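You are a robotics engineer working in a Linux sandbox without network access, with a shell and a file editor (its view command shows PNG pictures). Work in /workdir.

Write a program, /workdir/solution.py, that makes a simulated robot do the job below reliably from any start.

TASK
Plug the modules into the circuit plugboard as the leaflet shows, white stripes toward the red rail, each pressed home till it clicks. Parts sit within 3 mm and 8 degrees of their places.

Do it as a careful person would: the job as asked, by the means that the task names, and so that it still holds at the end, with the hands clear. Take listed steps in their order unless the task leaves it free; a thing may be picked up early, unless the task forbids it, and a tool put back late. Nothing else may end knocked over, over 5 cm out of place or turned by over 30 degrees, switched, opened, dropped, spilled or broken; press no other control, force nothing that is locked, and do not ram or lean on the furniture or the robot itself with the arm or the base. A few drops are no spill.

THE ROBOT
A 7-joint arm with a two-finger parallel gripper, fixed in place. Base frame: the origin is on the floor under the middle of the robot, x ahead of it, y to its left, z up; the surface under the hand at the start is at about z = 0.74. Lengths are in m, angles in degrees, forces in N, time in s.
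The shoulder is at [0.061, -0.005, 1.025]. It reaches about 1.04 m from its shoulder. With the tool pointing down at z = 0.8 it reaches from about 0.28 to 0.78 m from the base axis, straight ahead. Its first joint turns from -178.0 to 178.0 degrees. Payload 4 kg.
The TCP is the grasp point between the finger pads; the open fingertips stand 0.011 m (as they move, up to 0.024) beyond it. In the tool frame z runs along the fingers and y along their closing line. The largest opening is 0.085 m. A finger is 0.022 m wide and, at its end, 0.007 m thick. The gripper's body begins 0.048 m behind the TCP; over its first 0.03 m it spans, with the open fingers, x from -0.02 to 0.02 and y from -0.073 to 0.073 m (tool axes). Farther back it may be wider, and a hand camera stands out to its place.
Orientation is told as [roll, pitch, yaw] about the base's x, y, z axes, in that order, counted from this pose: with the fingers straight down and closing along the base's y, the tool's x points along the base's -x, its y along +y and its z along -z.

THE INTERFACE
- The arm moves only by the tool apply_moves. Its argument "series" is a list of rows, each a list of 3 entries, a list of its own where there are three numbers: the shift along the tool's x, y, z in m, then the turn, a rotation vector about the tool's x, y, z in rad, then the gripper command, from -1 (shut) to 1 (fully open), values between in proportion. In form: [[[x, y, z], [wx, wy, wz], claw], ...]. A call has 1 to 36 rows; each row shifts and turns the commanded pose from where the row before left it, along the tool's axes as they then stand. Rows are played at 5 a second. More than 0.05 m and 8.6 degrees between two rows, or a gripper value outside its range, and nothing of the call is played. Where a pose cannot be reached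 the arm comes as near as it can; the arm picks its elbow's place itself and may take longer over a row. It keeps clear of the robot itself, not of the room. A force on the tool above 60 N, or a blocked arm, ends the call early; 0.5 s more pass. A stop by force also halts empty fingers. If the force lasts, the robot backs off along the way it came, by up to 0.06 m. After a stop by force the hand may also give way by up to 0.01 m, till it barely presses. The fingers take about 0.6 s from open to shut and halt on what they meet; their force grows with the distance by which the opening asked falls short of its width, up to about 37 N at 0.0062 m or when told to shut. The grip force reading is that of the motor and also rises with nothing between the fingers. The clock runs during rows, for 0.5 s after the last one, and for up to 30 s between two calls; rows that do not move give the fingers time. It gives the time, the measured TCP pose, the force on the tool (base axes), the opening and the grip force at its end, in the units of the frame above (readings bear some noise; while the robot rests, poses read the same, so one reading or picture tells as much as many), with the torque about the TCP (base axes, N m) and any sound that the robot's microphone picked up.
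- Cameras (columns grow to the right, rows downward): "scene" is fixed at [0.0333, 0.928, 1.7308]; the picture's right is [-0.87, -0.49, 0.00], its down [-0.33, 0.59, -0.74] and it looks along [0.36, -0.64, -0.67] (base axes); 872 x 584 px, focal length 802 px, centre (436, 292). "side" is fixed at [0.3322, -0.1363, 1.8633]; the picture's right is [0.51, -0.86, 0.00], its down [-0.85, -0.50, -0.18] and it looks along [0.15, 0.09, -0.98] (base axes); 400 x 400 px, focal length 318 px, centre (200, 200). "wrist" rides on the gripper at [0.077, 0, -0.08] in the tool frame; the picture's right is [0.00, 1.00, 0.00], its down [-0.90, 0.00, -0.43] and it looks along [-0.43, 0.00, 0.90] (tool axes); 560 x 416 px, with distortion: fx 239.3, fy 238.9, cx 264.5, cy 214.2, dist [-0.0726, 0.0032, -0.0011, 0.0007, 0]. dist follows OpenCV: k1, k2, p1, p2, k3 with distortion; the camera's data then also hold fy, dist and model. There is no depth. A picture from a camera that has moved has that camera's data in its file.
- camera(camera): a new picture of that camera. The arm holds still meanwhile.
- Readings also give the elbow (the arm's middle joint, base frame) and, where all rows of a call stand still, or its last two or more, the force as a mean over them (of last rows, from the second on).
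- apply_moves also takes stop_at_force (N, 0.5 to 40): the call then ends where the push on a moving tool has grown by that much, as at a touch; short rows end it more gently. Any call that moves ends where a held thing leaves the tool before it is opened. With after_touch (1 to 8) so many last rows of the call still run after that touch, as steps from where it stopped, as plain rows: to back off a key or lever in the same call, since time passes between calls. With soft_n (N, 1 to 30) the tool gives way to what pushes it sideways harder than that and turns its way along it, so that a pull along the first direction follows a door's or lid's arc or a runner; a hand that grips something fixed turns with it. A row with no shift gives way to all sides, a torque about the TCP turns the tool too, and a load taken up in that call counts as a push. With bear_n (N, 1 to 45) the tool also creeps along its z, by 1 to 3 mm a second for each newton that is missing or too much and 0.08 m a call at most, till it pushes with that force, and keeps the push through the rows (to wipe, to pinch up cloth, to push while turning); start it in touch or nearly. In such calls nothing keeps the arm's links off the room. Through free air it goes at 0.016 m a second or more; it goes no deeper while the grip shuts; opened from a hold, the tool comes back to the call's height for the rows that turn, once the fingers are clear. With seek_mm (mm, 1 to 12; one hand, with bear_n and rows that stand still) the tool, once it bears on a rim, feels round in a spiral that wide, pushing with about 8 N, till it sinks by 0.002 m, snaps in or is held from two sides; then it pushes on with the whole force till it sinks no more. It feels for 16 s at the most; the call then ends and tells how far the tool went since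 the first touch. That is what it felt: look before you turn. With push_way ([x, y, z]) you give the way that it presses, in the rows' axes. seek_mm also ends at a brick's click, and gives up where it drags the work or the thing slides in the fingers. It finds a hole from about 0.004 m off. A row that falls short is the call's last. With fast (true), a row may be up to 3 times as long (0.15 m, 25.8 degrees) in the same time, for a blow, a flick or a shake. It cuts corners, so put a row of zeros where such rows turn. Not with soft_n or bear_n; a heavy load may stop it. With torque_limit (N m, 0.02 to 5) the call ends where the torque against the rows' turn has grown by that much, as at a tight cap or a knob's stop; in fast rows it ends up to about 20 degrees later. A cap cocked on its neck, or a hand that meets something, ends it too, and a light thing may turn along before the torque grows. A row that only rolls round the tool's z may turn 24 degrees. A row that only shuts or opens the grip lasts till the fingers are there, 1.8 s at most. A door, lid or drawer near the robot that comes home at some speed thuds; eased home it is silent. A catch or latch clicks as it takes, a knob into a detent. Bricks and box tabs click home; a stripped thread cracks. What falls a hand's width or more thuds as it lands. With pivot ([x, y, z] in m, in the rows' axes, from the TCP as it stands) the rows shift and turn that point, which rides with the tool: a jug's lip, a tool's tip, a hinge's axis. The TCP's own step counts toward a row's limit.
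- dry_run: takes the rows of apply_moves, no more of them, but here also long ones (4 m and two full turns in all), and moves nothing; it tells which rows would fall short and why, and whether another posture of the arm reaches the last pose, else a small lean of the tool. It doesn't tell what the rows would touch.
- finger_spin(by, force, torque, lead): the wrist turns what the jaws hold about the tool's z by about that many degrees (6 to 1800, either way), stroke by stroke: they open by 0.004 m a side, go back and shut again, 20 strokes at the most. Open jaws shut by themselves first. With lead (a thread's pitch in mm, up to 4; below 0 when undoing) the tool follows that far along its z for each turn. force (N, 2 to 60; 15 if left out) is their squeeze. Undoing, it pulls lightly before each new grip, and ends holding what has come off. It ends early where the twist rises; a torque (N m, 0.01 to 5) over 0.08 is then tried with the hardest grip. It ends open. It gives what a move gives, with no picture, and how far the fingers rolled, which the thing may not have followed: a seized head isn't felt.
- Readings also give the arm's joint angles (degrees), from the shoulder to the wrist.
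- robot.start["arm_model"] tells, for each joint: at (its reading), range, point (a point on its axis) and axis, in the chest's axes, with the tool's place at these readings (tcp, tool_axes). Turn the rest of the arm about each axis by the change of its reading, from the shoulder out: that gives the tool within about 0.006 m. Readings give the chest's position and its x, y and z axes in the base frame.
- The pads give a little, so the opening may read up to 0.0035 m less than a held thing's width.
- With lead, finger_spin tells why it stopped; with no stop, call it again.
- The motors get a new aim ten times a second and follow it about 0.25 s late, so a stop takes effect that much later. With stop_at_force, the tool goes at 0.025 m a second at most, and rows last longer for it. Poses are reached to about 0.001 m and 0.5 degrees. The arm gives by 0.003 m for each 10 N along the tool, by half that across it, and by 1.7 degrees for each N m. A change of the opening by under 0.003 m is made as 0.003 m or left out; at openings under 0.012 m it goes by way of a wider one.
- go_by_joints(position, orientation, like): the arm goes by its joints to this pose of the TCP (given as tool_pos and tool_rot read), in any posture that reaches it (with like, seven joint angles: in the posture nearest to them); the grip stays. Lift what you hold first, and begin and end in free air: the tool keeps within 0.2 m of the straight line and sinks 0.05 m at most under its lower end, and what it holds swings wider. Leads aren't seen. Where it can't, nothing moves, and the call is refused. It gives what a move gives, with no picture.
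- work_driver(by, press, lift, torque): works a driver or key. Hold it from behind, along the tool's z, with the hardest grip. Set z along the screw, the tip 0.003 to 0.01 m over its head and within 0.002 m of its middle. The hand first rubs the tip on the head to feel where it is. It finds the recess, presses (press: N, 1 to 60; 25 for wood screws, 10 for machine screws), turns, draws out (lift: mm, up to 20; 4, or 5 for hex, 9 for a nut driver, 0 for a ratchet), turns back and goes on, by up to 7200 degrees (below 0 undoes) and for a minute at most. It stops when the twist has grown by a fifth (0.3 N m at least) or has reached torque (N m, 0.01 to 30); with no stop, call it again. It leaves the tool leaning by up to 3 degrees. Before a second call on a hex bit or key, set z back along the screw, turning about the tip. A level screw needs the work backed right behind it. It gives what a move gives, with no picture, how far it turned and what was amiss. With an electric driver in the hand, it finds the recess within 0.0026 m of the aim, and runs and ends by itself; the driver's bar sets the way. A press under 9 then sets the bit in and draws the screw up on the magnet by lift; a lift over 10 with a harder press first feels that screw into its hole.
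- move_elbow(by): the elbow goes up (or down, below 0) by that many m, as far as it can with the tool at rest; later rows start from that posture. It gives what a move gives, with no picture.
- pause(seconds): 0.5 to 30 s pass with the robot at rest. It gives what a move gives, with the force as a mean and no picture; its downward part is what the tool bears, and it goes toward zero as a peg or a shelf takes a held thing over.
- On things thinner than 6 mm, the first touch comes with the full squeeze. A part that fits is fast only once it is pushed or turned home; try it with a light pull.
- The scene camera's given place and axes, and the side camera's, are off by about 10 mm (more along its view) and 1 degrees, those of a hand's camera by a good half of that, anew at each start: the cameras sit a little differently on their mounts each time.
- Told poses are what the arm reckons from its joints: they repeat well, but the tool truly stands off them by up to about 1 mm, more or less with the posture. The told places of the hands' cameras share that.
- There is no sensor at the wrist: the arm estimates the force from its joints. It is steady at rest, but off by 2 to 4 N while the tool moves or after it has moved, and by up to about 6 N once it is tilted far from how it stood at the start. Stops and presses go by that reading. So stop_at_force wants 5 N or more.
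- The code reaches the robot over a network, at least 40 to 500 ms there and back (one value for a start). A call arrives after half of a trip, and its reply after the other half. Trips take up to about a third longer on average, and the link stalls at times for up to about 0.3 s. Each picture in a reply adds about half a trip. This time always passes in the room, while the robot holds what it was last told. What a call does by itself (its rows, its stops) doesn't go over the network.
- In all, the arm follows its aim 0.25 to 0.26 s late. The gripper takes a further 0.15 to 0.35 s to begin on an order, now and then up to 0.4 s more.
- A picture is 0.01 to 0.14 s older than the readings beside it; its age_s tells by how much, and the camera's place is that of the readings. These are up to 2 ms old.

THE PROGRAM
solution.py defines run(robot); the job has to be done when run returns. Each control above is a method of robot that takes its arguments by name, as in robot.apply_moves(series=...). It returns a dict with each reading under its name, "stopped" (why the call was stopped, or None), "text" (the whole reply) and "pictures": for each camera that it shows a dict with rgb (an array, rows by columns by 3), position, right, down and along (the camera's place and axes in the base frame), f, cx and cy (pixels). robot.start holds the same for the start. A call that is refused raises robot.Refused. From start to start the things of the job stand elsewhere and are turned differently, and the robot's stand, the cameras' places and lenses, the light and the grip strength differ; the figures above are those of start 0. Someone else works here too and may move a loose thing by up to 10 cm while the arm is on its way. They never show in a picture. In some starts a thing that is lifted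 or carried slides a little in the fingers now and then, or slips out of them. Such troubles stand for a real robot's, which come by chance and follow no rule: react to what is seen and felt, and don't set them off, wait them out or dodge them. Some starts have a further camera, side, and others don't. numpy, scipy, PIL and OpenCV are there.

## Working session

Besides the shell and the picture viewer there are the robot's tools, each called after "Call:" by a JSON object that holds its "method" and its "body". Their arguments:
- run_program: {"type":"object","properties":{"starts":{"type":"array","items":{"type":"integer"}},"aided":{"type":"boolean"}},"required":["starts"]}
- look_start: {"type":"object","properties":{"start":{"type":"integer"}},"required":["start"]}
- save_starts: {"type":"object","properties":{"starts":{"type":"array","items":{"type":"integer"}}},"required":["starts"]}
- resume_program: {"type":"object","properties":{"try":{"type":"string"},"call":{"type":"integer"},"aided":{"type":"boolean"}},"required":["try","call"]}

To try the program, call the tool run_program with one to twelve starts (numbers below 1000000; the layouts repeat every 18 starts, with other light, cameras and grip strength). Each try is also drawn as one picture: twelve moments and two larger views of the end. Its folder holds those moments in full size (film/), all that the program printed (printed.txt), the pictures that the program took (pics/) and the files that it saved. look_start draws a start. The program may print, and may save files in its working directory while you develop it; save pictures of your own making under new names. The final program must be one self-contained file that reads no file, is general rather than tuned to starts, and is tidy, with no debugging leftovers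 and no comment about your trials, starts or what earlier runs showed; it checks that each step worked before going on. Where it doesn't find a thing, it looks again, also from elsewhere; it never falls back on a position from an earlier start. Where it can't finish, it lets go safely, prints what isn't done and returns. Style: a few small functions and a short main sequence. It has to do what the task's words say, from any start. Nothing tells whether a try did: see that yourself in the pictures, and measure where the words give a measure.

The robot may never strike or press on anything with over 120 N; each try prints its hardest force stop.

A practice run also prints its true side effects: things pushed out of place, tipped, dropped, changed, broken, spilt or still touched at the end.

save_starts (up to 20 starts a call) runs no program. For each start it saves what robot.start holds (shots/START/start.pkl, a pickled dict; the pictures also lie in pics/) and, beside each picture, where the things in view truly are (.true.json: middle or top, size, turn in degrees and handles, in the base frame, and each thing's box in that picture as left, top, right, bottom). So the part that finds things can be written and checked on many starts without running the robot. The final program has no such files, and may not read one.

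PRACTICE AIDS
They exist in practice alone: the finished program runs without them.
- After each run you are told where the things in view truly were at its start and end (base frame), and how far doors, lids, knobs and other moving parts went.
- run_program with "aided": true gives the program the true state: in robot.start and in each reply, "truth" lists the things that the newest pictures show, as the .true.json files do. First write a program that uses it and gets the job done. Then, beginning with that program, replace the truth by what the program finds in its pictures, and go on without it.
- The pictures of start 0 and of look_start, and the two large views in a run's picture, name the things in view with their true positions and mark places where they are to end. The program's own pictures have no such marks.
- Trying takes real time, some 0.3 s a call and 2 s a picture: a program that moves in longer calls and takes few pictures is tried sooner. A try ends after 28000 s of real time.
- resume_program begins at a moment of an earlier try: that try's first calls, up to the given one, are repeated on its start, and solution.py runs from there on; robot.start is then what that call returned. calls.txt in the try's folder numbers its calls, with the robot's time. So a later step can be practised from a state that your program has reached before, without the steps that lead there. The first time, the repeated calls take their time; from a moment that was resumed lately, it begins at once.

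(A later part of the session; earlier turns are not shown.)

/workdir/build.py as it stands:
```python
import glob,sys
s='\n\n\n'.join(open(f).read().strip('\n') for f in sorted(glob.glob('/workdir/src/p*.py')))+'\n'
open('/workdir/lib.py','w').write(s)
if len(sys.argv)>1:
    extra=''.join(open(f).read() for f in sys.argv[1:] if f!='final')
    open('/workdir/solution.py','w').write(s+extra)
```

```bash
cd /workdir && python3 build.py && wc -l src/*.py && cat src/p1*.py src/p2*.py src/p3*.py
```

```text
  162 src/p1_base.py
  206 src/p2_arm.py
  167 src/p3_cam.py
  209 src/p4_scene.py
  264 src/p5_fit.py
  164 src/p6_plan.py
  218 src/p7_look.py
  253 src/p8_act.py
 1643 total
"""Plugs the modules of the lamp circuit into the plugboard, in the leaflet's order.

The wrist camera is calibrated on the board's sockets; then board, trays, leaflet and modules are
located. Each module is measured from close by, turned upright (by way of the table or a tray where
one grip won't do), measured again in the hand, felt into its sockets and pressed till it clicks.
Any setback leads to a new look round. At the end every module is checked once more.
"""
import collections
import functools
import itertools
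from dataclasses import dataclass, field

import cv2
import numpy as np
from scipy import ndimage
from scipy.optimize import least_squares
from scipy.spatial import cKDTree
from scipy.spatial.transform import Rotation

# The leaflet's steps. Columns count from the battery, rows from the red rail.
Step = collections.namedtuple("Step", "kind column row")
CIRCUIT = [Step(*step) for step in (
    ("link", 0, 1), ("fuse", 0, 0),
    ("red lamp", 1, 2), ("blue resistor", 1, 1), ("link", 1, 0),
    ("yellow lamp", 2, 2), ("beige resistor", 2, 1), ("diode", 2, 0),
    ("green lamp", 3, 2), ("beige resistor", 3, 1), ("link", 3, 0),
    ("orange lamp", 4, 2), ("blue resistor", 4, 1), ("diode", 4, 0),
)]

# Sizes in m. A module's frame lies in the middle of its body: y towards the stripe, z away from the pins.
TABLE_Z = 0.74
BOARD = np.array([0.31, 0.23, 0.03])
BOARD_TOP = TABLE_Z + BOARD[2]
SLOT_PITCH, PIN_PITCH, PIN_LENGTH = 0.058, 0.019, 0.014
RAIL_Y, RAIL_LENGTH = 0.096, 0.27
BODY = np.array([0.011, 0.019, 0.010])

UP = np.array([0.0, 0.0, 1.0])
FINGERS_DOWN = np.diag([-1.0, 1.0, -1.0])


class Setback(Exception):
    """A step didn't work; the robot has to look again before it goes on."""


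# ---------------------------------------------------------------- geometry

def unit(v):
    return v / np.maximum(np.linalg.norm(v, axis=-1, keepdims=True), 1e-12)


def turn(vector):
    """Rotation matrices for rotation vectors."""
    vector = np.asarray(vector, float)
    return Rotation.from_rotvec(vector.reshape(-1, 3)).as_matrix().reshape(vector.shape + (3,))


def pose(rotation=np.eye(3), position=(0, 0, 0)):
    rotation, position = np.asarray(rotation, float), np.asarray(position, float)
    out = np.zeros(np.broadcast_shapes(rotation.shape[:-2], position.shape[:-1]) + (4, 4))
    out[..., :3, :3], out[..., :3, 3], out[..., 3, 3] = rotation, position, 1
    return out


def flat_pose(x, y, z, yaw):
    return pose(turn(UP * yaw), (x, y, z))


def shifted(frame, by):
    return pose(frame[..., :3, :3], frame[..., :3, 3] + by)


def carry(frame, points):
    """Points given in a frame, expressed in that frame's parent."""
    return points @ np.swapaxes(frame[..., :3, :3], -1, -2) + frame[..., None, :3, 3]


def apart(a, b):
    """Distance and angle (degrees) between two poses."""
    cosine = ((a[..., :3, :3] * b[..., :3, :3]).sum((-1, -2)) - 1) / 2
    return np.linalg.norm(a[..., :3, 3] - b[..., :3, 3], axis=-1), np.degrees(np.arccos(np.clip(cosine, -1, 1)))


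def angle_about(a, b, axis):
    return np.degrees(np.arctan2((np.cross(a, b) * axis).sum(-1), (a * b).sum(-1)))


def grid(*axes):
    return np.array(list(itertools.product(*axes)), float)


@dataclass
class Boxes:
    """Oriented boxes: their frames and half sizes."""
    frames: np.ndarray = field(default_factory=lambda: np.zeros((0, 4, 4)))
    halves: np.ndarray = field(default_factory=lambda: np.zeros((0, 3)))

    @staticmethod
    def spanning(*spans):
        """Boxes from (x0, x1, y0, y1, z0, z1)."""
        spans = np.array(spans, float).reshape(-1, 3, 2)
        return Boxes(pose(position=spans.mean(2)), abs(spans[..., 1] - spans[..., 0]) / 2)

    def at(self, frame):
        return Boxes(frame @ self.frames, self.halves)

    def grown(self, by):
        return Boxes(self.frames, self.halves + by)

    def __add__(self, other):
        return Boxes(np.concatenate([self.frames, other.frames]), np.concatenate([self.halves, other.halves]))

    def near(self, point, radius):
        keep = self.depths(point[None])[:, 0] > -radius
        return Boxes(self.frames[keep], self.halves[keep])

    def depths(self, points):
        """How deep each point lies in each box (below 0: outside)."""
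        depth = self.halves[:, None] - abs(carry(np.linalg.inv(self.frames), points))
        return np.minimum(np.minimum(depth[..., 0], depth[..., 1]), depth[..., 2])

    def contain(self, point):
        """Whether a point lies well inside a box."""
        return self.depths(point[None]).max() > 0.004

    def pierced(self, origin, points):
        """Whether the lines of sight from origin to the points pass through a box."""
        inverse = np.linalg.inv(self.frames)
        start = carry(inverse, np.reshape(origin, (-1, 3)))
        way = carry(inverse, points) - start + 1e-12
        reach = self.halves[:, None] / abs(way)
        enter, leave = (-start / way - reach).max(-1), (-start / way + reach).min(-1)
        return ((enter < leave) & (enter < 1) & (leave > 0)).any(0)


def box_gaps(rotations, centres, halves, half):
    """Gaps, by separating axes, between boxes (one per last index) and an upright box round the origin."""
    def rolled(values, axis):
        return np.roll(values, -1, axis), np.roll(values, -2, axis)

    size, half, centres = abs(rotations), half[:, None, None], centres[:, None]
    faces = abs(centres) - half - (size * halves).sum(1, keepdims=True)
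    own_faces = abs((rotations * centres).sum(0)) - halves - (size * half).sum(0)
    (c1, c2), (r1, r2), (a1, a2) = rolled(centres, 0), rolled(rotations, 0), rolled(half, 0)
    (b1, b2), (s1, s2) = rolled(halves, 0), rolled(size, 1)
    edges = abs(c2 * r1 - c1 * r2) - a1 * abs(r2) - a2 * abs(r1) - b1 * s2 - b2 * s1 - 1e-5
    edges /= np.sqrt(np.maximum(1 - size * size, 1e-12))
    return np.maximum(np.maximum(faces.max((0, 1)), own_faces.max(0)), edges.max((0, 1)))


def clearance(frames, movers, things, most=0.03):
    """For each frame, the least gap between the boxes riding on it and the things (below 0: overlap)."""
    out, reach = np.full(len(frames), most), np.linalg.norm(movers.halves, axis=1) + most
    centres = carry(frames, movers.frames[:, :3, 3])
    for inverse, half in zip(np.linalg.inv(things.frames), things.halves):
        local = carry(inverse, centres.reshape(-1, 3)).reshape(centres.shape)
        outside = np.maximum(abs(local) - half, 0)
        n, m = np.nonzero(np.einsum("nmi,nmi->nm", outside, outside) < reach ** 2)
        if len(n):
            rotations = (inverse[:3, :3] @ frames[n, :3, :3] @ movers.frames[m, :3, :3]).transpose(1, 2, 0)
            np.minimum.at(out, n, box_gaps(rotations.copy(), local[n, m].T.copy(), movers.halves[m].T.copy(), half))
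    return out

# ---------------------------------------------------------------- the arm

FULL_OPENING, HOVER, FREE_AIR = 0.085, 0.035, 0.88
HAND_BODY = Boxes.spanning(
    (-0.020, 0.020, -0.046, 0.046, -0.105, -0.050), (-0.038, 0.038, -0.038, 0.038, -0.170, -0.102),
    (-0.056, -0.030, -0.015, 0.015, -0.124, -0.085), (0.030, 0.079, -0.046, 0.046, -0.170, -0.139),
    (-0.043, 0.043, -0.043, 0.043, -0.355, -0.170),
) + Boxes(pose(turn([0, -0.445, 0]), (0.083, 0, -0.101))[None], np.full((1, 3), 0.015))


def fingertip(opening):
    """How far the fingertips stand beyond the TCP."""
    return np.interp(opening, [0, 0.022, 0.038, 0.051, 0.07, 0.085], [0.0242, 0.0236, 0.0223, 0.0203, 0.016, 0.011])


def finger_boxes(opening):
    y, z = opening / 2, fingertip(opening)
    parts = [(0.011, y, y + 0.007, z - 0.038, z), (0.007, y, y + 0.014, z - 0.040, z - 0.006),
             (0.014, y, y + 0.032, z - 0.062, z - 0.042),
             (0.019, 0, y + 0.030 + (FULL_OPENING - opening) * 0.4, -0.1, z - 0.060)]
    return Boxes.spanning(*[(-x, x, side * y0, side * y1, z0, z1) for x, y0, y1, z0, z1 in parts for side in (1, -1)])


def hand_boxes(opening):
    return finger_boxes(opening) + HAND_BODY


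def hand_pose(position, yaw, lean=(0, 0, 0)):
    """Fingers down, turned by yaw about the vertical, then leant by a level rotation vector (radians)."""
    return pose(turn(lean) @ turn(np.multiply.outer(yaw, UP)) @ FINGERS_DOWN, position)


def pitched_pose(position, yaw, pitch):
    """Fingers down, turned by yaw and pitched so that the camera rises (degrees)."""
    return hand_pose(position, np.radians(yaw)) @ pose(turn(np.multiply.outer(np.radians(pitch), [0, 1, 0])))


class Arm:
    """Moves the tool along checked paths and keeps track of the commanded pose."""

    def __init__(self, robot):
        self.robot, self.state, self.clicked = robot, robot.start, False
        model, chest = robot.start["arm_model"], np.array(robot.start["chest position"])
        joints = np.array([model["point"][1], model["point"][3], model["point"][5], model["tcp"]])
        self.links = np.linalg.norm(np.diff(joints, axis=0), axis=1)
        self.shoulder = chest + [*model["point"][0][:2], joints[0, 2]]
        self.aim, self.opening, self.shut = self.tool, FULL_OPENING, False

    @property
    def tool(self):
        rotation = Rotation.from_euler("xyz", self.state["tool_rot"], degrees=True).as_matrix()
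        return pose(rotation @ FINGERS_DOWN, self.state["tool_pos"])

    def call(self, control, **arguments):
        try:
            reply = getattr(self.robot, control)(**arguments)
        except self.robot.Refused as refusal:
            raise Setback(f"{control} was refused ({refusal})") from refusal
        self.clicked |= any(sound in str(reply.get("heard")) for sound in ("snap", "click"))
        if "tool_pos" in reply:
            self.state = reply
        return reply

    def posture(self, tools):
        """Stretch of the arm (1 is straight), bearing, and the three wrist angles, with the elbow up."""
        upper, lower, hand = self.links
        fingers = tools[..., :3, 2]
        wrist = tools[..., :3, 3] - hand * fingers - self.shoulder
        span = np.linalg.norm(wrist, axis=-1, keepdims=True)
        hinge = unit(np.cross(UP, wrist))
        along = (span ** 2 + upper ** 2 - lower ** 2) / (2 * span)
        elbow = (along * wrist + np.sqrt(np.maximum(upper ** 2 - along ** 2, 0)) * np.cross(wrist, hinge)) / span
        forearm = unit(wrist - elbow)
        bend = unit(np.cross(forearm, fingers))
        return (span[..., 0] / (upper + lower), np.degrees(np.arctan2(wrist[..., 1], wrist[..., 0])),
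                angle_about(hinge, bend, -forearm), angle_about(forearm, fingers, bend),
                angle_about(-bend, tools[..., :3, 1], -fingers))

    def reaches(self, tools):
        stretch, _, twist, bend, roll = self.posture(tools)
        wrist_allows = (abs(twist) < 110) & (bend > 18) & (bend < 108) & (abs(roll) < 152)
        return (stretch > 0.42) & (stretch < 0.985) & wrist_allows

    def yaw_and_lean(self, tool, roll=None):
        """The arguments of hand_pose for a tool pose, with the yaw wound as the last joint will be."""
        fingers = tool[:3, 2]
        lean = unit(np.cross(-UP, fingers)) * np.arccos(np.clip(-fingers[2], -1, 1))
        level = turn(-lean) @ tool[:3, :3] @ FINGERS_DOWN
        _, bearing, _, _, planned_roll = self.posture(tool)
        near = np.radians((planned_roll if roll is None else roll) + bearing + 180)
        return near + (np.arctan2(level[1, 0], level[0, 0]) - near + np.pi) % (2 * np.pi) - np.pi, lean

    def route(self, stations):
        """Closely spaced poses from the commanded pose through the stations."""
        keys = [np.hstack([self.aim[:3, 3], *self.yaw_and_lean(self.aim, self.state["joint angles"][6])])]
        keys += [np.hstack([tool[:3, 3], *self.yaw_and_lean(tool)]) for tool in stations]
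        steps = []
        for a, b in zip(keys, keys[1:]):
            count = max(np.linalg.norm(b[:3] - a[:3]) / 0.04, np.linalg.norm(b[3:] - a[3:]) / 0.13)
            steps += [*np.linspace(a, b, int(count) + 2)[1:], b]
        steps = np.array(steps)
        return hand_pose(steps[:, :3], steps[:, 3], steps[:, 4:])

    def rows(self, poses):
        grip = -1.0 if self.shut else min(1.0, 2 * self.opening / FULL_OPENING - 1)
        steps = np.linalg.inv(np.concatenate([self.aim[None], poses[:-1]])) @ poses
        turns = Rotation.from_matrix(steps[:, :3, :3]).as_rotvec()
        return [[step[:3, 3].tolist(), rotation.tolist(), float(grip)] for step, rotation in zip(steps, turns)]

    def can_follow(self, poses):
        """Whether the arm gets through the poses, and without straightening its wrist."""
        _, _, twist, bend, _ = self.posture(poses)
        if (abs(twist) > 125).any() or (bend < 12).any():
            return False
        kept = poses[::-1][::-(-len(poses) // 36)][::-1]
        return "would fall short" not in self.call("dry_run", series=self.rows(kept))

    def play(self, poses, **options):
        """Moves through the poses; tells whether the end was reached."""
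        for first in range(0, len(poses), 36):
            part = poses[first:first + 36]
            reply = self.call("apply_moves", series=self.rows(part), **options)
            distance, angle = apart(part[-1], self.tool)
            strayed = bool(reply["stopped"]) or distance > 0.006 or angle > 2.5
            error = Rotation.from_matrix(self.tool[:3, :3] @ part[-1, :3, :3].T).as_rotvec()
            self.aim = pose(turn(error * (1 if angle > 2.5 else 0.25)) @ part[-1, :3, :3], self.tool[:3, 3])
            if strayed:
                return False
            self.aim[:3, 3] += 0.7 * (part[-1, :3, 3] - self.tool[:3, 3])
        return True

    def slide(self, goal, step=0.02, **options):
        """Moves straight to a nearby pose."""
        distance, angle = apart(self.aim, goal)
        share = np.linspace(0, 1, int(max(distance / step, angle / 7)) + 2)[1:, None]
        rotation = Rotation.from_matrix(goal[:3, :3] @ self.aim[:3, :3].T).as_rotvec()
        way = goal[:3, 3] - self.aim[:3, 3]
        return self.play(pose(turn(share * rotation) @ self.aim[:3, :3], self.aim[:3, 3] + share * way), **options)

    def rise(self, way=UP):
        """Backs off from the work, with a second move if the first falls short; tells whether it is clear."""
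        goal = shifted(self.aim, HOVER * way)
        return self.aim[2, 3] > FREE_AIR or self.slide(goal, step=0.008) or self.slide(goal, step=0.008)

    def rest(self):
        self.play(np.repeat(self.aim[None], 2, 0))

    def grip(self):
        """Shuts the fingers and returns the gap that is left."""
        self.shut = True
        self.rest()
        return self.state["finger_gap"]

    def open(self, opening):
        self.opening, self.shut = opening, False
        self.rest()

    def flipped(self):
        """Whether shoulder or wrist stand the other way round than the paths are planned for."""
        joints = self.state["joint angles"]
        return abs(joints[0]) > 110 or abs(joints[4]) > 160 or joints[5] < 0

    def regain_posture(self):
        """Goes up into free air, and there by the joints to the plain posture with the elbow up."""
        bearing = np.arctan2(self.aim[1, 3], self.aim[0, 3])
        place = (0.45 * np.cos(bearing), 0.45 * np.sin(bearing), 1.05)
        self.rise()
        self.slide(pose(self.aim[:3, :3], place), step=0.04)
        if self.tool[2, 3] > 0.96:
            self.call("go_by_joints", position=list(place), orientation=[0, 0, 180],
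                      like=[np.degrees(bearing), 15, 0, 90, 0, 75, 0])
            self.aim = self.tool

    def detours(self, goal):
        """Lists of stations that end at the goal, the most direct first."""
        yield [goal]
        ends = self.aim, goal
        for height in (0.86, 0.92):
            yield [shifted(end, UP * max(0, height - end[2, 3])) for end in ends] + [goal]
        for height, radius in ((0.90, 0.66), (0.94, 0.55), (1.0, 0.48)):
            inner = []
            for end in ends:
                yaw, lean = self.yaw_and_lean(end)
                place = end[:2, 3] * min(1, radius / np.linalg.norm(end[:2, 3]))
                inner.append(hand_pose([*place, max(height, end[2, 3])], yaw, lean * 0.5))
            yield inner + [goal]
            yield [shifted(self.aim, UP * 0.04)] + inner + [shifted(goal, UP * 0.04), goal]

    def travel(self, goal, obstacles, load=Boxes()):
        """Goes to the goal by the first way that is clear and within reach; tells whether there is one."""
        if self.flipped():
            self.regain_posture()
        movers = hand_boxes(self.opening) + load
        ends = np.array([self.aim, goal])
        end_gaps = clearance(ends, movers, obstacles)
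        for stations in self.detours(goal):
            poses = self.route(stations)
            away = np.linalg.norm(poses[:, None, :3, 3] - ends[:, :3, 3], axis=-1)
            needed = np.minimum(0.02, (end_gaps - 0.003 + 0.15 * away).min(1))
            if (clearance(poses, movers, obstacles) >= needed).all() and self.can_follow(poses):
                if self.play(poses):
                    return True
                raise Setback("the move ended early: " + (self.state["stopped"] or "it fell short").split(";")[0])
        return False


# ---------------------------------------------------------------- pictures

CAMERA_IN_TOOL = pose(np.array([[0, -0.9025, -0.4308], [1, 0, 0], [0, -0.4308, 0.9025]]), (0.077, 0, -0.08))


class View:
    """A picture of the wrist camera. The mount corrects the camera's told place."""

    def __init__(self, picture, tool, opening, mount):
        self.rgb = np.asarray(picture["rgb"])[..., :3].astype(np.float32)
        axes = np.column_stack([picture["right"], picture["down"], picture["along"]])
        self.told = pose(Rotation.from_matrix(axes).as_matrix(), picture["position"])
        self.tool, self.opening, self.frame = tool, opening, self.told @ mount
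        self.focal = np.array([picture["f"], picture.get("fy", picture["f"])])
        self.centre = np.array([picture["cx"], picture["cy"]]) - 0.5
        self.distortion = np.array(picture.get("dist", np.zeros(5)), float)

    @property
    def eye(self):
        return self.frame[:3, 3]

    def dots(self):
        return dark_dots(self)

    def pixels(self, points):
        """Where points of the base frame appear; those far off the axis land outside the picture."""
        local = (points - self.eye) @ self.frame[:3, :3]
        depth = np.maximum(local[..., 2], 1e-3)
        x, y = np.clip(local[..., 0] / depth, -1.7, 1.7), np.clip(local[..., 1] / depth, -1.3, 1.3)
        k1, k2, p1, p2, k3 = self.distortion
        r2 = x * x + y * y
        gain = 1 + r2 * (k1 + r2 * (k2 + r2 * k3)) + 2 * (p1 * y + p2 * x)
        return np.stack([x * gain + p2 * r2, y * gain + p1 * r2], -1) * self.focal + self.centre

    def rays(self, pixels):
        matrix = np.array([[self.focal[0], 0, self.centre[0]], [0, self.focal[1], self.centre[1]], [0, 0, 1]])
        flat = cv2.undistortPoints(np.vstack([pixels, self.centre])[:, None], matrix, self.distortion)[:-1, 0]
        return np.column_stack([flat, np.ones(len(flat))]) @ self.frame[:3, :3].T

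    def on_level(self, pixels, height):
        """The points at a height that the pixels show."""
        rays = self.rays(pixels)
        return self.eye + rays * (height - self.eye[2]) / np.minimum(rays[:, 2:], -1e-3)

    def unhidden(self, margin=3):
        """1 where the hand doesn't cover the picture, else 0."""
        mask = np.ones(self.rgb.shape[:2], np.uint8)
        hand = (finger_boxes(self.opening) + Boxes(HAND_BODY.frames[:1], HAND_BODY.halves[:1])).at(self.tool)
        for frame, half in zip(hand.frames, hand.halves):
            outline = cv2.convexHull(np.int32(self.pixels(carry(frame, grid(*[(-1, 0, 1)] * 3) * half)).round()))
            cv2.fillConvexPoly(mask, outline, 0)
        return cv2.erode(mask, np.ones((2 * margin + 1,) * 2, np.uint8)).astype(np.float32)


def sample(image, pixels):
    """The image's values at the pixels, interpolated; 0 outside."""
    flat = np.asarray(pixels, np.float32).reshape(-1, 2)
    padded = np.concatenate([flat, np.zeros((-len(flat) % 512 + 512, 2), np.float32)]).reshape(-1, 512, 2)
    values = cv2.remap(image, padded, None, cv2.INTER_LINEAR)
    return values.reshape((-1,) + image.shape[2:])[:len(flat)].reshape(pixels.shape[:-1] + image.shape[2:])


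# ---------------------------------------------------------------- the board

def slot_in_board(step):
    """The pose of a plugged-in module. The board's frame lies on its top, y towards the red rail."""
    return pose(position=((step.column - 2) * SLOT_PITCH, (1 - step.row) * SLOT_PITCH, BODY[2]))


def sockets_of(steps):
    return np.array([slot_in_board(step)[:3, 3] + (0, side * PIN_PITCH / 2, -BODY[2])
                     for step in steps for side in (1, -1)])


SOCKETS = sockets_of(CIRCUIT)
LEVEL_DOUBTS = np.array([0, -0.008, 0.008, -0.016, 0.016])


def dark_dots(view, paleness=0.55):
    """The pixels of small, round, dark spots on a light ground that is at least so pale."""
    grey = cv2.GaussianBlur(np.log(view.rgb.mean(2) + 5), (0, 0), 1.8)
    xx, yy, xy = [cv2.Sobel(grey, -1, *orders, scale=0.25) for orders in ((2, 0), (0, 2), (1, 1))]
    depth, stretch = (xx + yy) / 2, np.hypot((xx - yy) / 2, xy)
    ground = cv2.medianBlur(np.uint8(view.rgb), 15).astype(np.float32)
    plain = (ground.min(2) > paleness * ground.max(2)) & (ground.mean(2) > 70) & (view.unhidden() > 0)
    peaks = (depth == ndimage.maximum_filter(depth, 7)) & (depth > 0.02) & (stretch < 0.45 * depth) & plain
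    y, x = np.array(np.nonzero(peaks[3:-3, 3:-3])) + 3

    def vertex(before, after):
        return (before - after) / (2 * (before + after - 2 * depth[y, x]) - 1e-9)

    return np.column_stack([x + vertex(depth[y, x - 1], depth[y, x + 1]), y + vertex(depth[y - 1, x], depth[y + 1, x])])


def rail_contrast(view, boards):
    """How red the red rail and how blue the blue rail look, if the board lay at these poses."""
    points = grid(np.linspace(-0.12, 0.12, 13), (RAIL_Y, -RAIL_Y), [0])
    colours = np.log(sample(view.rgb, view.pixels(carry(boards, points))) + 10)
    return ((colours[..., 0] - colours[..., 2]) * np.sign(points[:, 1])).mean(-1)


def guess_board(views):
    """The board's pose, to a cm or so, from the view in which most sockets line up; or None."""
    best, most = None, 12
    for view, height in itertools.product(views, BOARD_TOP + LEVEL_DOUBTS):
        spots = view.on_level(view.dots, height)
        spots = spots[np.linalg.norm(spots - view.eye, axis=1) < 0.45]
        tree = cKDTree(spots)
        pairs = tree.query_pairs(SLOT_PITCH * 1.05, output_type="ndarray")
        pairs = np.concatenate([pairs, pairs[:, ::-1]])
        pairs = pairs[np.linalg.norm(spots[pairs[:, 0]] - spots[pairs[:, 1]], axis=1) > SLOT_PITCH * 0.95]
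        if not len(pairs):
            continue
        way = spots[pairs[:, 1]] - spots[pairs[:, 0]]
        frames = pose(turn(np.outer(np.arctan2(way[:, 1], way[:, 0]), UP)), spots[pairs[:, 0]])
        boards = (frames[:, None] @ pose(position=-SOCKETS[8:20])).reshape(-1, 4, 4)
        misses = tree.query(carry(boards, SOCKETS), distance_upper_bound=0.006)[0]
        scores = np.maximum(1 - (misses / 0.006) ** 2, 0).sum(1)
        top = np.argsort(-scores)[:200]
        scores = scores[top] + 8 * rail_contrast(view, boards[top])
        if scores.max() > most:
            best, most = shifted(boards[top[scores.argmax()]], UP * (BOARD_TOP - height)), scores.max()
    return best


def matched_sockets(view, board, sockets, slack):
    """Sockets and the dark dots that show them, if the board may appear up to slack off its place."""
    doubts, most = (LEVEL_DOUBTS, 4) if slack > 0.01 else (LEVEL_DOUBTS[:1], 2.5)
    places, best = carry(board, sockets), (sockets[:0], view.dots[:0])
    for height in board[2, 3] + doubts:
        offsets = (view.on_level(view.dots, height)[None] - places[:, None])[..., :2]
        near = np.linalg.norm(places - view.eye, axis=1) < 0.38
        socket, dot = np.nonzero((np.linalg.norm(offsets, axis=-1) < slack) & near[:, None])
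        offsets = offsets[socket, dot]
        agree = np.maximum(1 - ((offsets[:, None] - offsets) ** 2).sum(-1) / 0.004 ** 2, 0)
        if agree.sum(1).max(initial=0) > most:
            good, most = agree[agree.sum(1).argmax()] > 0, agree.sum(1).max()
            best = sockets[socket[good]], view.dots[dot[good]]
    return best


def adjust_board(views, board, sockets, mount=None, slacks=(0.009, 0.002)):
    """Fits the board's pose to its free sockets in the views, and the camera's mount too if one is given.

    Returns the board, the mount and the number of sockets that fit.
    """
    def apply(change):
        if mount is None:
            return board @ flat_pose(*change[:2], 0, change[2]), None
        fitted = mount @ pose(turn(change[7:]), change[4:7])
        for view in views:
            view.frame = view.told @ fitted
        return board @ flat_pose(*change[:2], change[3], change[2]), fitted

    def errors(change):
        moved, _ = apply(change)
        misses = [(view.pixels(carry(moved, seen)) - dots).ravel() for view, (seen, dots) in zip(views, matches)]
        return np.concatenate(misses + [change * 20, [(moved[2, 3] - BOARD_TOP) * 500]])

    change = np.zeros(3 if mount is None else 10)
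    for slack in slacks:
        moved, _ = apply(change)
        matches = [matched_sockets(view, moved, sockets, slack) for view in views]
        change = least_squares(errors, change, loss="soft_l1", f_scale=0.4, x_scale=0.01).x
    return *apply(change), sum(len(dots) for _, dots in matches)
```

```bash
cd /workdir && cat src/p4*.py src/p5*.py
```

```text
# ---------------------------------------------------------------- the other things on the table

MAP_CELL = 0.002
MAP_X, MAP_Y = np.arange(0.26, 1.0, MAP_CELL), np.arange(-0.8, 0.95, MAP_CELL)
RIM, HOLDER = 0.011, 0.021

TABLE_BOXES = Boxes.spanning((0.15, 1.3, -1.0, 1.0, TABLE_Z - 0.1, TABLE_Z))
BOARD_BOXES = Boxes(pose(position=[(0, 0, -BOARD[2] / 2)]), BOARD[None] / 2)
TRAY_BOXES = Boxes.spanning(
    (-0.155, 0.155, -0.13, 0.13, 0, 0.005), (-0.125, 0.125, -0.095, 0.095, 0, HOLDER),
    (-0.155, -0.150, -0.13, 0.13, 0, RIM), (0.150, 0.155, -0.13, 0.13, 0, RIM),
    (-0.155, 0.155, -0.13, -0.125, 0, RIM), (-0.155, 0.155, 0.125, 0.13, 0, RIM))
CORD_TRAY_BOXES = Boxes.spanning((0, 0.2, -0.155, 0.155, 0, RIM), (0.015, 0.2, -0.14, 0.14, 0, 0.018))
LEAFLET_BOXES = (Boxes.spanning((-0.002, 0.03, -0.212, 0.212, 0, 0.305)).at(pose(turn([0, np.radians(30), 0])))
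                 + Boxes.spanning((0, 0.16, -0.212, 0.212, 0, 0.005)))


def board_white(views, board):
    """The colour of the board's blank parts, against which other colours are judged."""
    blank = carry(board, grid((np.arange(4) - 1.5) * SLOT_PITCH, np.linspace(-0.08, 0.08, 9), [0]))
    seen = [sample(view.rgb, view.pixels(blank))[sample(view.unhidden(), view.pixels(blank)) > 0.99] for view in views]
    return np.percentile(np.concatenate(seen), 60, axis=0).astype(np.float32)


def tones(view, white):
    """Per pixel: redness, blueness (both against green) and brightness, as logarithms; the board's are 0."""
    logs = np.log((cv2.GaussianBlur(view.rgb, (0, 0), 0.7) + 8) / (white + 8))
    return np.dstack([logs[..., 0] - logs[..., 1], logs[..., 2] - logs[..., 1], logs.max(2)])


def ramp(value, low, high):
    return np.clip((value - low) / (high - low), 0, 1).astype(np.float32)


def level_map(views, images, height, screens=Boxes()):
    """For each cell of the map, the least value that the views show at that height; 0 if the screens hide it."""
    cells = np.stack([*np.meshgrid(MAP_X, MAP_Y), np.full((len(MAP_Y), len(MAP_X)), height)], -1)
    least = np.full(cells.shape[:2], np.inf, np.float32)
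    for view, image in zip(views, images):
        seen = unit(view.eye - cells)[..., 2] > 0.68
        pixels = view.pixels(cells[seen])
        hidden = (sample(view.unhidden(), pixels) < 0.99) | screens.pierced(view.eye, cells[seen])
        least[seen] = np.minimum(least[seen], np.where(hidden, np.inf, sample(image, pixels)))
    return np.where(np.isfinite(least), least, 0).astype(np.float32)


def map_pixels(points):
    return (points[..., :2] - (MAP_X[0], MAP_Y[0])) / MAP_CELL


def blank_out(chart, frame, half):
    cv2.fillConvexPoly(chart, np.int32(map_pixels(carry(frame, np.array(
        [(-1, -1, 0), (-1, 1, 0), (1, 1, 0), (1, -1, 0)]) * (*half, 0)))), 0)


def climb(score, frames, shift, tilt, rounds, tries=24):
    """Improves each frame's score by random steps in its own axes that shrink round by round."""
    random, scores = np.random.default_rng(0), score(frames)
    for size in np.geomspace(1, 0.15, rounds):
        steps = random.normal(size=(2, len(frames), tries, 3)) * size
        steps *= random.random(steps.shape) < 0.6
        trials = frames[:, None] @ pose(turn(steps[0] * tilt), steps[1] * shift)
        values = score(trials.reshape(-1, 4, 4)).reshape(len(frames), tries)
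        best = trials[np.arange(len(frames)), values.argmax(1)]
        frames = np.where((values.max(1) > scores)[:, None, None], best, frames)
        scores = np.maximum(scores, values.max(1))
    return frames, scores


def find_pattern(chart, pattern, yaws):
    """Where on the table a chart best shows a pattern, and how well. pattern(blur) gives its points and weights."""
    def match(blur):
        soft, (points, weights) = cv2.GaussianBlur(chart, (0, 0), blur / MAP_CELL), pattern(blur)
        return lambda frames: (sample(soft, map_pixels(carry(frames, points))) * weights).mean(-1)

    coarse, places = match(0.008), grid(MAP_X[::6], MAP_Y[::6], [TABLE_Z])
    starts = [places[coarse(pose(turn(UP * yaw), places)).argmax()] for yaw in yaws]
    frames = pose(turn(np.outer(yaws, UP)), starts)
    frames, _ = climb(coarse, frames, (0.006, 0.006, 0), (0, 0, 0.04), 6)
    frames, scores = climb(match(0.002), frames, (0.003, 0.003, 0), (0, 0, 0.015), 10)
    return frames[scores.argmax()], scores.max()


def outline(corners):
    """The pattern of a bright area's border, with the area to the left of its run."""
    corners = np.column_stack([corners, np.zeros(len(corners))])
    points = np.concatenate([np.linspace(a, b, 10)[1:-1] for a, b in zip(corners, corners[1:])])
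    inward = np.repeat(np.cross(UP, unit(np.diff(corners, axis=0))), 8, 0) * 1.5
    weights = np.repeat((2, -2), len(points))
    return lambda blur: (np.concatenate([points + inward * blur, points - inward * blur]), weights)


def rails(blur):
    """The pattern of the red and the blue rail and of the blanks beyond their ends."""
    points = grid(np.linspace(-0.15, 0.15, round(0.3 / blur)), (RAIL_Y, -RAIL_Y), [0])
    return points, np.sign(points[:, 1]) * np.sign(RAIL_LENGTH / 2 - abs(points[:, 0]))


def board_by_rails(views, white, height):
    """The board's pose by its rails, which the modules never cover."""
    shades = [tones(view, white) for view in views]
    red = level_map(views, [ramp(shade[..., 0], 0.3, 0.9) for shade in shades], height)
    blue = level_map(views, [ramp(shade[..., 1] - shade[..., 0], 0.2, 0.8) for shade in shades], height)
    thin = [cv2.morphologyEx(chart, cv2.MORPH_TOPHAT, np.ones((7, 7), np.uint8)) for chart in (red, blue)]
    board, fit = find_pattern(thin[0] - thin[1], rails, np.radians(range(0, 360, 6)))
    if fit < 0.15:
        raise Setback("the board's rails aren't found")
    return shifted(board, UP * (height - TABLE_Z))


def find_table_edges(views, white, board):
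    """The y of the table's right and left edge: where the look of the clear strip before the board changes most."""
    strip = np.stack(np.broadcast_arrays(np.arange(0.3, 0.46, 0.01)[:, None], MAP_Y, TABLE_Z), -1)
    steps = []
    for view in views:
        pixels = view.pixels(strip)
        shade = sample(tones(view, white) * np.float32([3, 3, 1]), pixels)
        seen = (sample(view.unhidden(), pixels) > 0.99) & (unit(view.eye - strip)[..., 2] > 0.55)
        step = np.linalg.norm(np.roll(shade, 3, 1) - np.roll(shade, -3, 1), axis=-1)
        steps.append(np.ma.masked_where(~(np.roll(seen, 3, 1) & np.roll(seen, -3, 1)), np.minimum(step, 0.6)))
    profile = np.ma.median(np.ma.concatenate(steps), 0).filled(0)
    edges = []
    for side in (-1, 1):
        outward = side * (MAP_Y - board[1, 3])
        merit = np.where(outward > 0.45, profile - 2 * np.maximum(outward - 0.55, 0), -1)
        edges.append(MAP_Y[merit.argmax()])
    return edges


def find_fixtures(views, white, board, edges):
    """The module trays' frames, and boxes for them, the cord trays, the leaflet and what lies beyond the edges."""
    shades, screens = [tones(view, white) for view in views], BOARD_BOXES.at(board).grown(0.002)
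    wood = level_map(views, [ramp(shade[..., 0] - shade[..., 1], 0.2, 0.4) for shade in shades], TABLE_Z + RIM, screens)
    wood[(MAP_Y < edges[0]) | (MAP_Y > edges[1])] = 0
    paper = level_map(views, [ramp(shade[..., 2], -0.9, -0.1) * ramp(shade[..., 0] - shade[..., 1], 0.3, 0.15)
                              for shade in shades], TABLE_Z + 0.004, screens)
    paper[:, MAP_X < board[0, 3]] = 0
    paper = np.maximum.accumulate(cv2.morphologyEx(paper, cv2.MORPH_OPEN, np.ones((25, 1), np.uint8)), 1)
    facing = np.radians(np.arange(-20, 21, 5))
    leaflet, fit = find_pattern(paper, outline([(0.05, 0.21), (0, 0.21), (0, -0.21), (0.05, -0.21)]), facing)
    if fit < 0.15:
        raise Setback("the leaflet isn't found")
    trays, boxes = [], TABLE_BOXES + LEAFLET_BOXES.at(shifted(leaflet, -0.002 * leaflet[:3, 0]))
    boxes += Boxes.spanning((0, 1.3, edges[0] - 0.3, edges[0], 0.6, 1.5), (0, 1.3, edges[1], edges[1] + 0.3, 0.6, 1.5))
    for _ in range(2):
        corners = np.array([(1, 1), (-1, 1), (-1, -1), (1, -1), (1, 1)]) * TRAY_BOXES.halves[0, :2]
        tray, fit = find_pattern(wood, outline(corners), np.radians(range(-90, 90, 6)))
        if fit > 0.4:
            trays.append(tray)
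            boxes += TRAY_BOXES.at(tray)
            blank_out(wood, tray, TRAY_BOXES.halves[0, :2] + 0.004)
    wood[:, MAP_X < leaflet[0, 3] - 0.1] = 0
    wood = cv2.morphologyEx(wood, cv2.MORPH_CLOSE, np.ones((1, 13), np.uint8))
    for _ in range(2):
        tray, fit = find_pattern(wood, outline([(0.1, 0.155), (0, 0.155), (0, -0.155), (0.1, -0.155)]), facing)
        if fit > 0.3:
            boxes += CORD_TRAY_BOXES.at(tray)
            blank_out(wood, tray, (0.25, 0.165))
    return trays, boxes


def find_holes(views, trays):
    """The poses that a module would have in each free pair of holes of the trays, either way round."""
    frames = []
    spots = [(view, view.on_level(dark_dots(view, paleness=0.2), TABLE_Z + HOLDER)) for view in views]
    spots = np.concatenate([points[unit(view.eye - points)[:, 2] > 0.75] for view, points in spots])
    for tray in trays:
        points = spots[(abs(carry(np.linalg.inv(tray), spots))[:, :2] < TRAY_BOXES.halves[1, :2] - 0.01).all(1)]
        together = np.linalg.norm(points[:, None] - points, axis=-1) < 0.002
        first = (together.sum(1) >= 2) & (together.argmax(1) == np.arange(len(points))) if len(points) else []
        for a, b in itertools.permutations([points[group].mean(0) for group in together[first]], 2):
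            way = np.sign((a - b) @ tray[:3, 0]) * tray[:3, 0]
            if np.linalg.norm(a - b - PIN_PITCH * way) < 0.0015:
                frames.append(pose(np.column_stack([np.cross(way, UP), way, UP]), (a + b) / 2 + BODY[2] * UP))
    return np.reshape(frames, (-1, 4, 4))


# ---------------------------------------------------------------- where to look from

def viewpoints(arm, target, obstacles):
    """Reachable, clear tool poses from which the camera sees a point from close by, with their drawbacks."""
    options = grid(range(0, 360, 30), (0, 20, 40), range(0, 360, 45), (14, 30), (0.15, 0.19, 0.24))
    yaw, pitch, bearing, slant, distance = options.T
    bearing, slant = np.radians(bearing), np.radians(slant)
    way = np.column_stack([np.sin(slant) * np.cos(bearing), np.sin(slant) * np.sin(bearing), np.cos(slant)])
    tools = pitched_pose((0, 0, 0), yaw, pitch)
    cameras = tools @ CAMERA_IN_TOOL
    tools[:, :3, 3] = target + way * distance[:, None] - cameras[:, :3, 3]
    x, y, z = np.einsum("nij,ni->jn", cameras[:, :3, :3], -way)
    framed = (y > -0.55 * z) & (((abs(x) < 0.7 * z) & (y < 0.02 * z)) | ((abs(x) < 0.16 * z) & (y < 0.45 * z)))
    keep = np.nonzero(framed & arm.reaches(tools) & (tools[:, 2, 3] > TABLE_Z + 0.085))[0]
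    keep = keep[clearance(tools[keep], hand_boxes(FULL_OPENING), obstacles) > 0.02]
    eyes = target + way[keep] * distance[keep, None]
    around = target + grid((-0.012, 0.012), (-0.012, 0.012), [0.006])
    hidden = np.array([obstacles.pierced(eye, around).mean() for eye in eyes])
    return tools[keep], way[keep], 8 * distance[keep] + 2 * hidden


def next_viewpoints(arm, target, obstacles, earlier):
    """The best few tool poses for a further look at a point, given the views of it so far."""
    tools, ways, cost = viewpoints(arm, target, obstacles)
    distance, angle = apart(tools, arm.aim)
    cost = cost + distance + angle / 250
    if earlier:
        likeness = (ways @ unit(np.array([view.eye for view in earlier]) - target).T).max(1)
        cost -= np.minimum(np.degrees(np.arccos(np.clip(likeness, -1, 1))), 48) / 30
    return tools[np.argsort(cost)[:40:4]]



# ---------------------------------------------------------------- measuring a module

# A body's redness and blueness, their spreads along and across the hue, and its range of brightness.
COLOURS = {
    "link": (0.05, 0.02, 0.15, 0.05, -4.0, -1.1), "fuse": (0.01, 0.0, 0.05, 0.025, -0.08, 1.0),
    "beige resistor": (0.145, -0.235, 0.055, 0.02, -0.35, 0.3), "blue resistor": (-0.29, 0.45, 0.15, 0.1, -1.2, 0.3),
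    "diode": (0.3, 0.42, 0.14, 0.08, -1.3, 0.3), "red lamp": (0.85, -0.08, 0.2, 0.08, -1.0, 0.3),
    "yellow lamp": (0.17, -0.82, 0.2, 0.05, -0.7, 0.4), "green lamp": (-0.5, -0.41, 0.18, 0.09, -1.3, 0.3),
    "orange lamp": (0.56, -0.56, 0.13, 0.05, -0.6, 0.4),
}
STRIPE_COLOUR = (0.02, -0.02, 0.12, 0.08, -0.4, 1.0)
STRIPE_SPAN, ROUNDING = (0.0108, 0.0162), 0.0002
TOP_PARTS = {"link": (0.012, 0.0013), "fuse": (0.011, 0.0028), "resistor": (0.008, 0.0031), "diode": (0.0055, 0.002)}
PATCH_CELL, PATCH_SIZE = 0.0005, 192
ALIKE_TURNS = pose(Rotation.from_euler("YZ", grid((0, 90, 180, 270), (0, 180)), degrees=True).as_matrix())


def striped(kind):
    return kind == "diode" or kind.endswith("lamp")


def same_turns(kind):
    """The turns that leave a module as it was."""
    return ALIKE_TURNS[:1 if striped(kind) else 2]


def likeness(shade, colour, shadow=0.0):
    """From 0 to 1: how well each pixel's tones match a colour that may lie in so deep a shadow."""
    red, blue, along, across, darkest, lightest = colour
    x, y = unit(np.float32([red, blue]) if np.hypot(red, blue) > 0.1 else np.float32([1, -1]))
    red, blue, light = shade[..., 0] - red, shade[..., 1] - blue, shade[..., 2]
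    off = (((red * x + blue * y) / along) ** 2 + ((blue * x - red * y) / across) ** 2
           + ((light - np.clip(light, darkest - shadow, lightest)) / 0.12) ** 2)
    return 1 / (1 + (off / 4) ** 2)


def local_black(shade):
    """A link's colour in a patch, where it may shine or lie in a shadow: that of the darkest grey area of its size."""
    middle, hue = shade[36:-36, 36:-36], COLOURS["link"][:5]
    greys = np.where((likeness(middle, (*hue, 0)) > 0.5) & (middle[..., 2] > -3), middle[..., 2], 0)
    return *hue, np.clip(np.sort(greys, None)[round(0.0006 / PATCH_CELL ** 2)], -1.3, -0.8)


@dataclass
class Sketch:
    """What a module shows, as samples of lines (point, step, sideways offset) and of faces (point, area vector)."""
    lines: np.ndarray
    faces: np.ndarray
    white: np.ndarray


def line_samples(a, b, radius=0.0):
    """Samples of an edge, or of both outlines of a rod."""
    count = max(1, round(np.linalg.norm(np.subtract(b, a)) / (0.003 if radius else 0.0055)))
    step = np.subtract(b, a) / count
    return [[*(a + step * (k + 0.5)), *step, offset] for k in range(count) for offset in {-radius, radius}]


def detail_lines(kind):
    """The pins, the part on top and the borders of the stripe."""
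    rods = [((0, y, -0.011), (0, y, -0.022), 0.0018) for y in (-PIN_PITCH / 2, PIN_PITCH / 2)]
    if kind.endswith("lamp"):
        rods.append(((0, 0, 0.011), (0, 0, 0.017), 0.0045))
    else:
        half, radius = TOP_PARTS[kind.split()[-1]]
        rods.append(((0, -half, 0.0115), (0, half, 0.0115), radius))
    if kind.endswith("resistor"):
        rods += [((-0.002, y, 0.014), (0.002, y, 0.014), 0.0009) for y in (-0.0039, 0, 0.0039)]
        rods += [((0, side * 0.009, 0.0115), (0, side * 0.014, 0.0115), 0.0007) for side in (-1, 1)]
    if striped(kind):
        for y in STRIPE_SPAN:
            bends = [(-BODY[0], y, -0.002), (-BODY[0], y, BODY[2]), (BODY[0], y, BODY[2]), (BODY[0], y, -0.002)]
            rods += [(a, b, 0.0) for a, b in zip(bends, bends[1:])]
    return [row for rod in rods for row in line_samples(*rod)]


@functools.cache
def sketch(kind=None):
    """The sketch of a kind of module, or of the bare body."""
    corners = grid(*[(-1, 1)] * 3) * (BODY - ROUNDING)
    lines = [row for a, b in itertools.combinations(corners, 2) if (a != b).sum() == 1 for row in line_samples(a, b)]
    counts, faces = np.array([3, 7, 3] if kind else [2, 4, 2]), []
    for axis, side in itertools.product(range(3), (-1, 1)):
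        ticks = [[side] if k == axis else (np.arange(n) + 0.5) * 2 / n - 1 for k, n in enumerate(counts)]
        area = np.prod(np.delete(2 * BODY / counts, axis))
        faces += [[*point, *(np.eye(3)[axis] * side * area)] for point in grid(*ticks) * BODY]
    faces = np.array(faces)
    white = bool(kind and striped(kind)) & (faces[:, 1] > 0.01) & (faces[:, 2] > -0.002) & (faces[:, 4] == 0)
    faces[white, 1] = (faces[white, 1] + 2 * np.mean(STRIPE_SPAN)) / 3
    return Sketch(np.float32(lines + (detail_lines(kind) if kind else [])), np.float32(faces), white)


class Patch:
    """The part of a view around a point, redrawn as if the camera had aimed at it, with what a fit reads."""

    def __init__(self, view, target, kind, white, obstacles, in_hand=False):
        self.eye, self.distance = view.eye, np.linalg.norm(target - view.eye)
        along = unit(target - view.eye)
        right = unit(np.cross(view.frame[:3, 1], along))
        self.axes = np.column_stack([right, np.cross(along, right), along])
        ticks = (np.arange(PATCH_SIZE) - PATCH_SIZE / 2) * PATCH_CELL
        plane = target + ticks[None, :, None] * self.axes[:, 0] + ticks[:, None, None] * self.axes[:, 1]
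        shade = sample(tones(view, white), view.pixels(plane))
        fronts = plane[::4, ::4] + (view.eye - plane[::4, ::4]) * 0.012 / self.distance
        free = np.float32(~obstacles.pierced(view.eye, fronts.reshape(-1, 3))).reshape(fronts.shape[:2])
        unhidden = np.ones(view.rgb.shape[:2], np.float32) if in_hand else view.unhidden()
        self.seen = (sample(unhidden, view.pixels(plane)) > 0.99) * cv2.resize(free, shade.shape[:2])
        dx, dy = [cv2.Sobel(shade * np.float32([2, 2, 1]), -1, *order, scale=1 / 8) for order in ((1, 0), (0, 1))]
        energy = cv2.GaussianBlur((dx * dx + dy * dy).sum(2), (0, 0), 3) + 0.012 ** 2
        grain = np.dstack([(dy * dy - dx * dx).sum(2), -2 * (dx * dy).sum(2)]) / energy[..., None]
        colour = local_black(shade) if kind == "link" else COLOURS[kind]
        body, stripe = likeness(shade, colour), likeness(shade, STRIPE_COLOUR)
        foreign = 1 - likeness(shade, colour, shadow=0.7)
        self.maps = np.dstack([grain / 2, 0.65 * body - 0.35 * foreign, stripe - body]) * self.seen[..., None]
        self.maps, self.blurred = np.float32(self.maps), {}

    def project(self, frames, points):
        local = (points @ np.float32(np.swapaxes(frames[:, :3, :3], 1, 2) @ self.axes)
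                 + np.float32((frames[:, None, :3, 3] - self.eye) @ self.axes))
        return (local[..., 0] + 1j * local[..., 1]) * (np.float32(self.distance / PATCH_CELL) / local[..., 2])

    def read(self, places, blur):
        if blur not in self.blurred:
            gain = np.float32([max(1, blur / 0.0009)] * 2 + [1, 1])
            self.blurred[blur] = cv2.GaussianBlur(self.maps, (0, 0), blur / PATCH_CELL) * gain
        return sample(self.blurred[blur], np.stack([places.real, places.imag], -1) + PATCH_SIZE / 2)

    def score(self, frames, drawing, blur, common=0.0):
        """How well the picture shows the sketch at each pose: about the mm of line that are confirmed.

        The more common the body's colour is in its surroundings, the less it counts.
        """
        lines, faces = drawing.lines, drawing.faces
        eyes = np.float32(np.einsum("nij,ni->nj", frames[:, :3, :3], self.eye - frames[:, :3, 3]))[:, None]
        way = 1 / (eyes - lines[:, :3] + 1e-12)
        middle, reach = -lines[:, :3] * way, np.float32(BODY - ROUNDING - 1e-4) * abs(way)
        enter, leave = middle - reach, middle + reach
        enter = np.maximum(np.maximum(enter[..., 0], enter[..., 1]), enter[..., 2])
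        leave = np.minimum(np.minimum(leave[..., 0], leave[..., 1]), leave[..., 2])
        places = self.project(frames, lines[:, :3])
        steps = self.project(frames, lines[:, :3] + lines[:, 3:6]) - places
        length = abs(steps) + 1e-6
        heading = steps / length
        values = self.read(places + 1j * heading * lines[:, 6] / PATCH_CELL, blur)
        heading *= heading
        along = values[..., 0] * heading.real + values[..., 1] * heading.imag - 0.15 * (lines[:, 6] != 0)
        total = (along * length * ((enter > leave) | (leave < 0))).sum(1) * PATCH_CELL * 1000
        areas = np.maximum(eyes[:, 0] @ faces[:, 3:].T - (faces[:, :3] * faces[:, 3:]).sum(1), 0) / self.distance
        values = self.read(self.project(frames, faces[:, :3]), blur)
        return total + (np.where(drawing.white, values[..., 3], values[..., 2] - common) * areas).sum(1) * 1.2e5


@functools.cache
def all_attitudes():
    """Rotations that cover the ways a bare body can lie, its alike turns taken as one."""
    count = np.arange(110) + 0.5
    slope, bearing = np.arccos(count / len(count)), count * np.pi * (3 - 5 ** 0.5)
    angles = [(b, s, spin) for b, s in zip(bearing, slope) for spin in np.radians(range(0, 90, 15))]
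    return Rotation.from_euler("ZXZ", angles).as_matrix() @ turn([np.pi / 2, 0, 0])


def distinct(frames, scores, count, turns):
    """The best poses that differ from each other by more than one of the turns, and their scores."""
    order, kept = np.argsort(-scores), []
    while len(order) and len(kept) < count:
        kept.append(order[0])
        distance, angle = apart(frames[order, None], frames[order[0]] @ turns)
        order = order[((distance > 0.003) | (angle > 14)).all(1)]
    return frames[kept], scores[kept]


def levelled(frames):
    """The frames, each tilted about its upper face till that lies level."""
    axes = frames[np.arange(len(frames)), :3, abs(frames[:, 2, :3]).argmax(1)]
    axes = axes * np.sign(axes[:, 2:])
    return pose(turn(np.cross(axes, UP)) @ frames[:, :3, :3], frames[:, :3, 3] + (axes - UP) * BODY[2])


def pose_scorer(patches, solids, drawing, blur, common):
    """Scores poses by the patches; it favours those that lie level, and shuns those that sink into a solid."""
    probes = grid((-1, 0, 1), (-1, 1), (-1, 0, 1)) * BODY

    def score(frames):
        depths = solids.depths(carry(frames, probes).reshape(-1, 3)).max(0, initial=0).reshape(len(frames), -1)
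        sunk = np.maximum(depths - 0.0015, 0).sum(1)
        level = np.exp((abs(frames[:, 2, :3]).max(1) - 1) / 0.0004)
        return sum(patch.score(frames, drawing, blur, common) - 1.5e3 * sunk + 6 * level for patch in patches)
    return score


def fit_body(patches, target, solids, common):
    """A few poses near the target at which the patches show a bare body."""
    coarse, middling, fine = [pose_scorer(patches, solids, sketch(), blur, common) for blur in (0.002, 0.0014, 0.0008)]
    ticks = (-0.012, -0.006, 0, 0.006, 0.012)
    frames = pose(all_attitudes()[:, None], target + grid(ticks, ticks, (-0.008, 0, 0.008))[1::2]).reshape(-1, 4, 4)
    scores = np.concatenate([coarse(part) for part in np.array_split(frames, 24)])
    frames, _ = distinct(*climb(middling, frames[np.argsort(-scores)[:160]], 0.003, 0.15, 7, 12), 24, ALIKE_TURNS)
    return distinct(*climb(fine, frames, 0.0015, 0.08, 8, 16), 5, ALIKE_TURNS)[0]


def fit_module(patches, kind, target, solids):
    """Poses of a module near the target that the patches bear out, the best first, and their scores.

    Shadows share a link's colour, so a link is sought with less weight on colour.
    """
    solids, commons = solids.near(target, 0.05), (0.3, 0.5) if kind == "link" else (0.0,)
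    fine, finest = [pose_scorer(patches, solids, sketch(kind), blur, commons[0]) for blur in (0.0006, 0.0004)]
    frames = np.concatenate([fit_body(patches, target, solids, common) for common in commons])
    frames = (frames[:, None] @ ALIKE_TURNS).reshape(-1, 4, 4)
    frames, _ = distinct(*climb(fine, frames, 0.001, 0.07, 7, 12), 5, same_turns(kind))
    frames = np.concatenate([frames, levelled(frames[:2])])
    return distinct(*climb(finest, frames, 0.0006, 0.04, 14, 32), 5, same_turns(kind))


def evidence(patches, kind, frame):
    """How surely a module lies at a pose: it has to fit, and fit worse when shifted, as a mere strip would not."""
    ways = unit(frame[:3, :3].T[abs(frame[2, :3]) < 0.8] * (0.008, 0.008, 0)) * 0.008
    shifts = np.concatenate([ways, -ways])[:, None] + grid(*[(-0.0007, 0, 0.0007)] * 3)
    frames = shifted(frame, np.concatenate([[np.zeros(3)], *shifts]))
    scores = sum(patch.score(frames, sketch(kind), 0.0006) for patch in patches) / max(len(patches), 1)
    return min(scores[0] / 2, scores[0] - scores[1:].max()) if patches else 0


# ---------------------------------------------------------------- spotting modules

def blob_places(charts, cells):
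    """Places, two cm or so apart, at which the charts show a blob of a module's size; the clearest first."""
    blobs = np.array([cv2.GaussianBlur(cv2.medianBlur(chart, 5), (0, 0), 1.2) - cv2.GaussianBlur(chart, (0, 0), 5)
                      for chart in charts])
    merits = blobs + 0.15 * (blobs == ndimage.maximum_filter(blobs, (5, 11, 11)))
    left, places = cells[blobs > 0.04][np.argsort(-merits[blobs > 0.04])], []
    while len(left) and len(places) < 300:
        places.append(left[0])
        left = left[np.linalg.norm((left - left[0])[:, :2], axis=1) > 0.018]
    return places


def spot_modules(views, white, board):
    """For each kind, the places where the views show its colour. On the white board, the fuse shows by its shades."""
    heights = np.reshape([0.012, 0.022, 0.031], (3, 1, 1))
    cells = np.stack(np.broadcast_arrays(MAP_X[::2], MAP_Y[::2, None], heights), -1)
    beyond = (abs((cells - board[:3, 3]) @ board[:3, :2]) - BOARD[:2] / 2).max(-1)
    aboard = beyond < 0
    cells[..., 2] += np.where(aboard, BOARD_TOP, TABLE_Z)
    total, weights = np.zeros(aboard.shape + (len(COLOURS),), np.float32), np.full(aboard.shape, 0.05, np.float32)
    for view in views:
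        weight = ramp(unit(view.eye - cells)[..., 2], 0.65, 0.9)
        near = weight > 0
        pixels = view.pixels(cells[near])
        behind = view.eye + (cells[near] - view.eye) * 1.3
        weight[near] *= (sample(view.unhidden(), pixels) > 0.99) & (
            aboard[near] | ~BOARD_BOXES.at(board).grown(0.001).pierced(view.eye, behind))
        shade = sample(tones(view, white), pixels)
        total[near] += np.stack([likeness(shade, colour) for colour in COLOURS.values()], -1) * weight[near, None]
        weights += weight
    spots = {}
    for kind, charts in zip(COLOURS, np.moveaxis(total / weights[..., None], -1, 0).copy()):
        if kind == "fuse":
            charts[aboard] = (1 - charts[aboard]) / 2
        charts[(beyond < 0.009) & (beyond > -0.004)] = 0
        spots[kind] = blob_places(charts, cells)
    return spots
```

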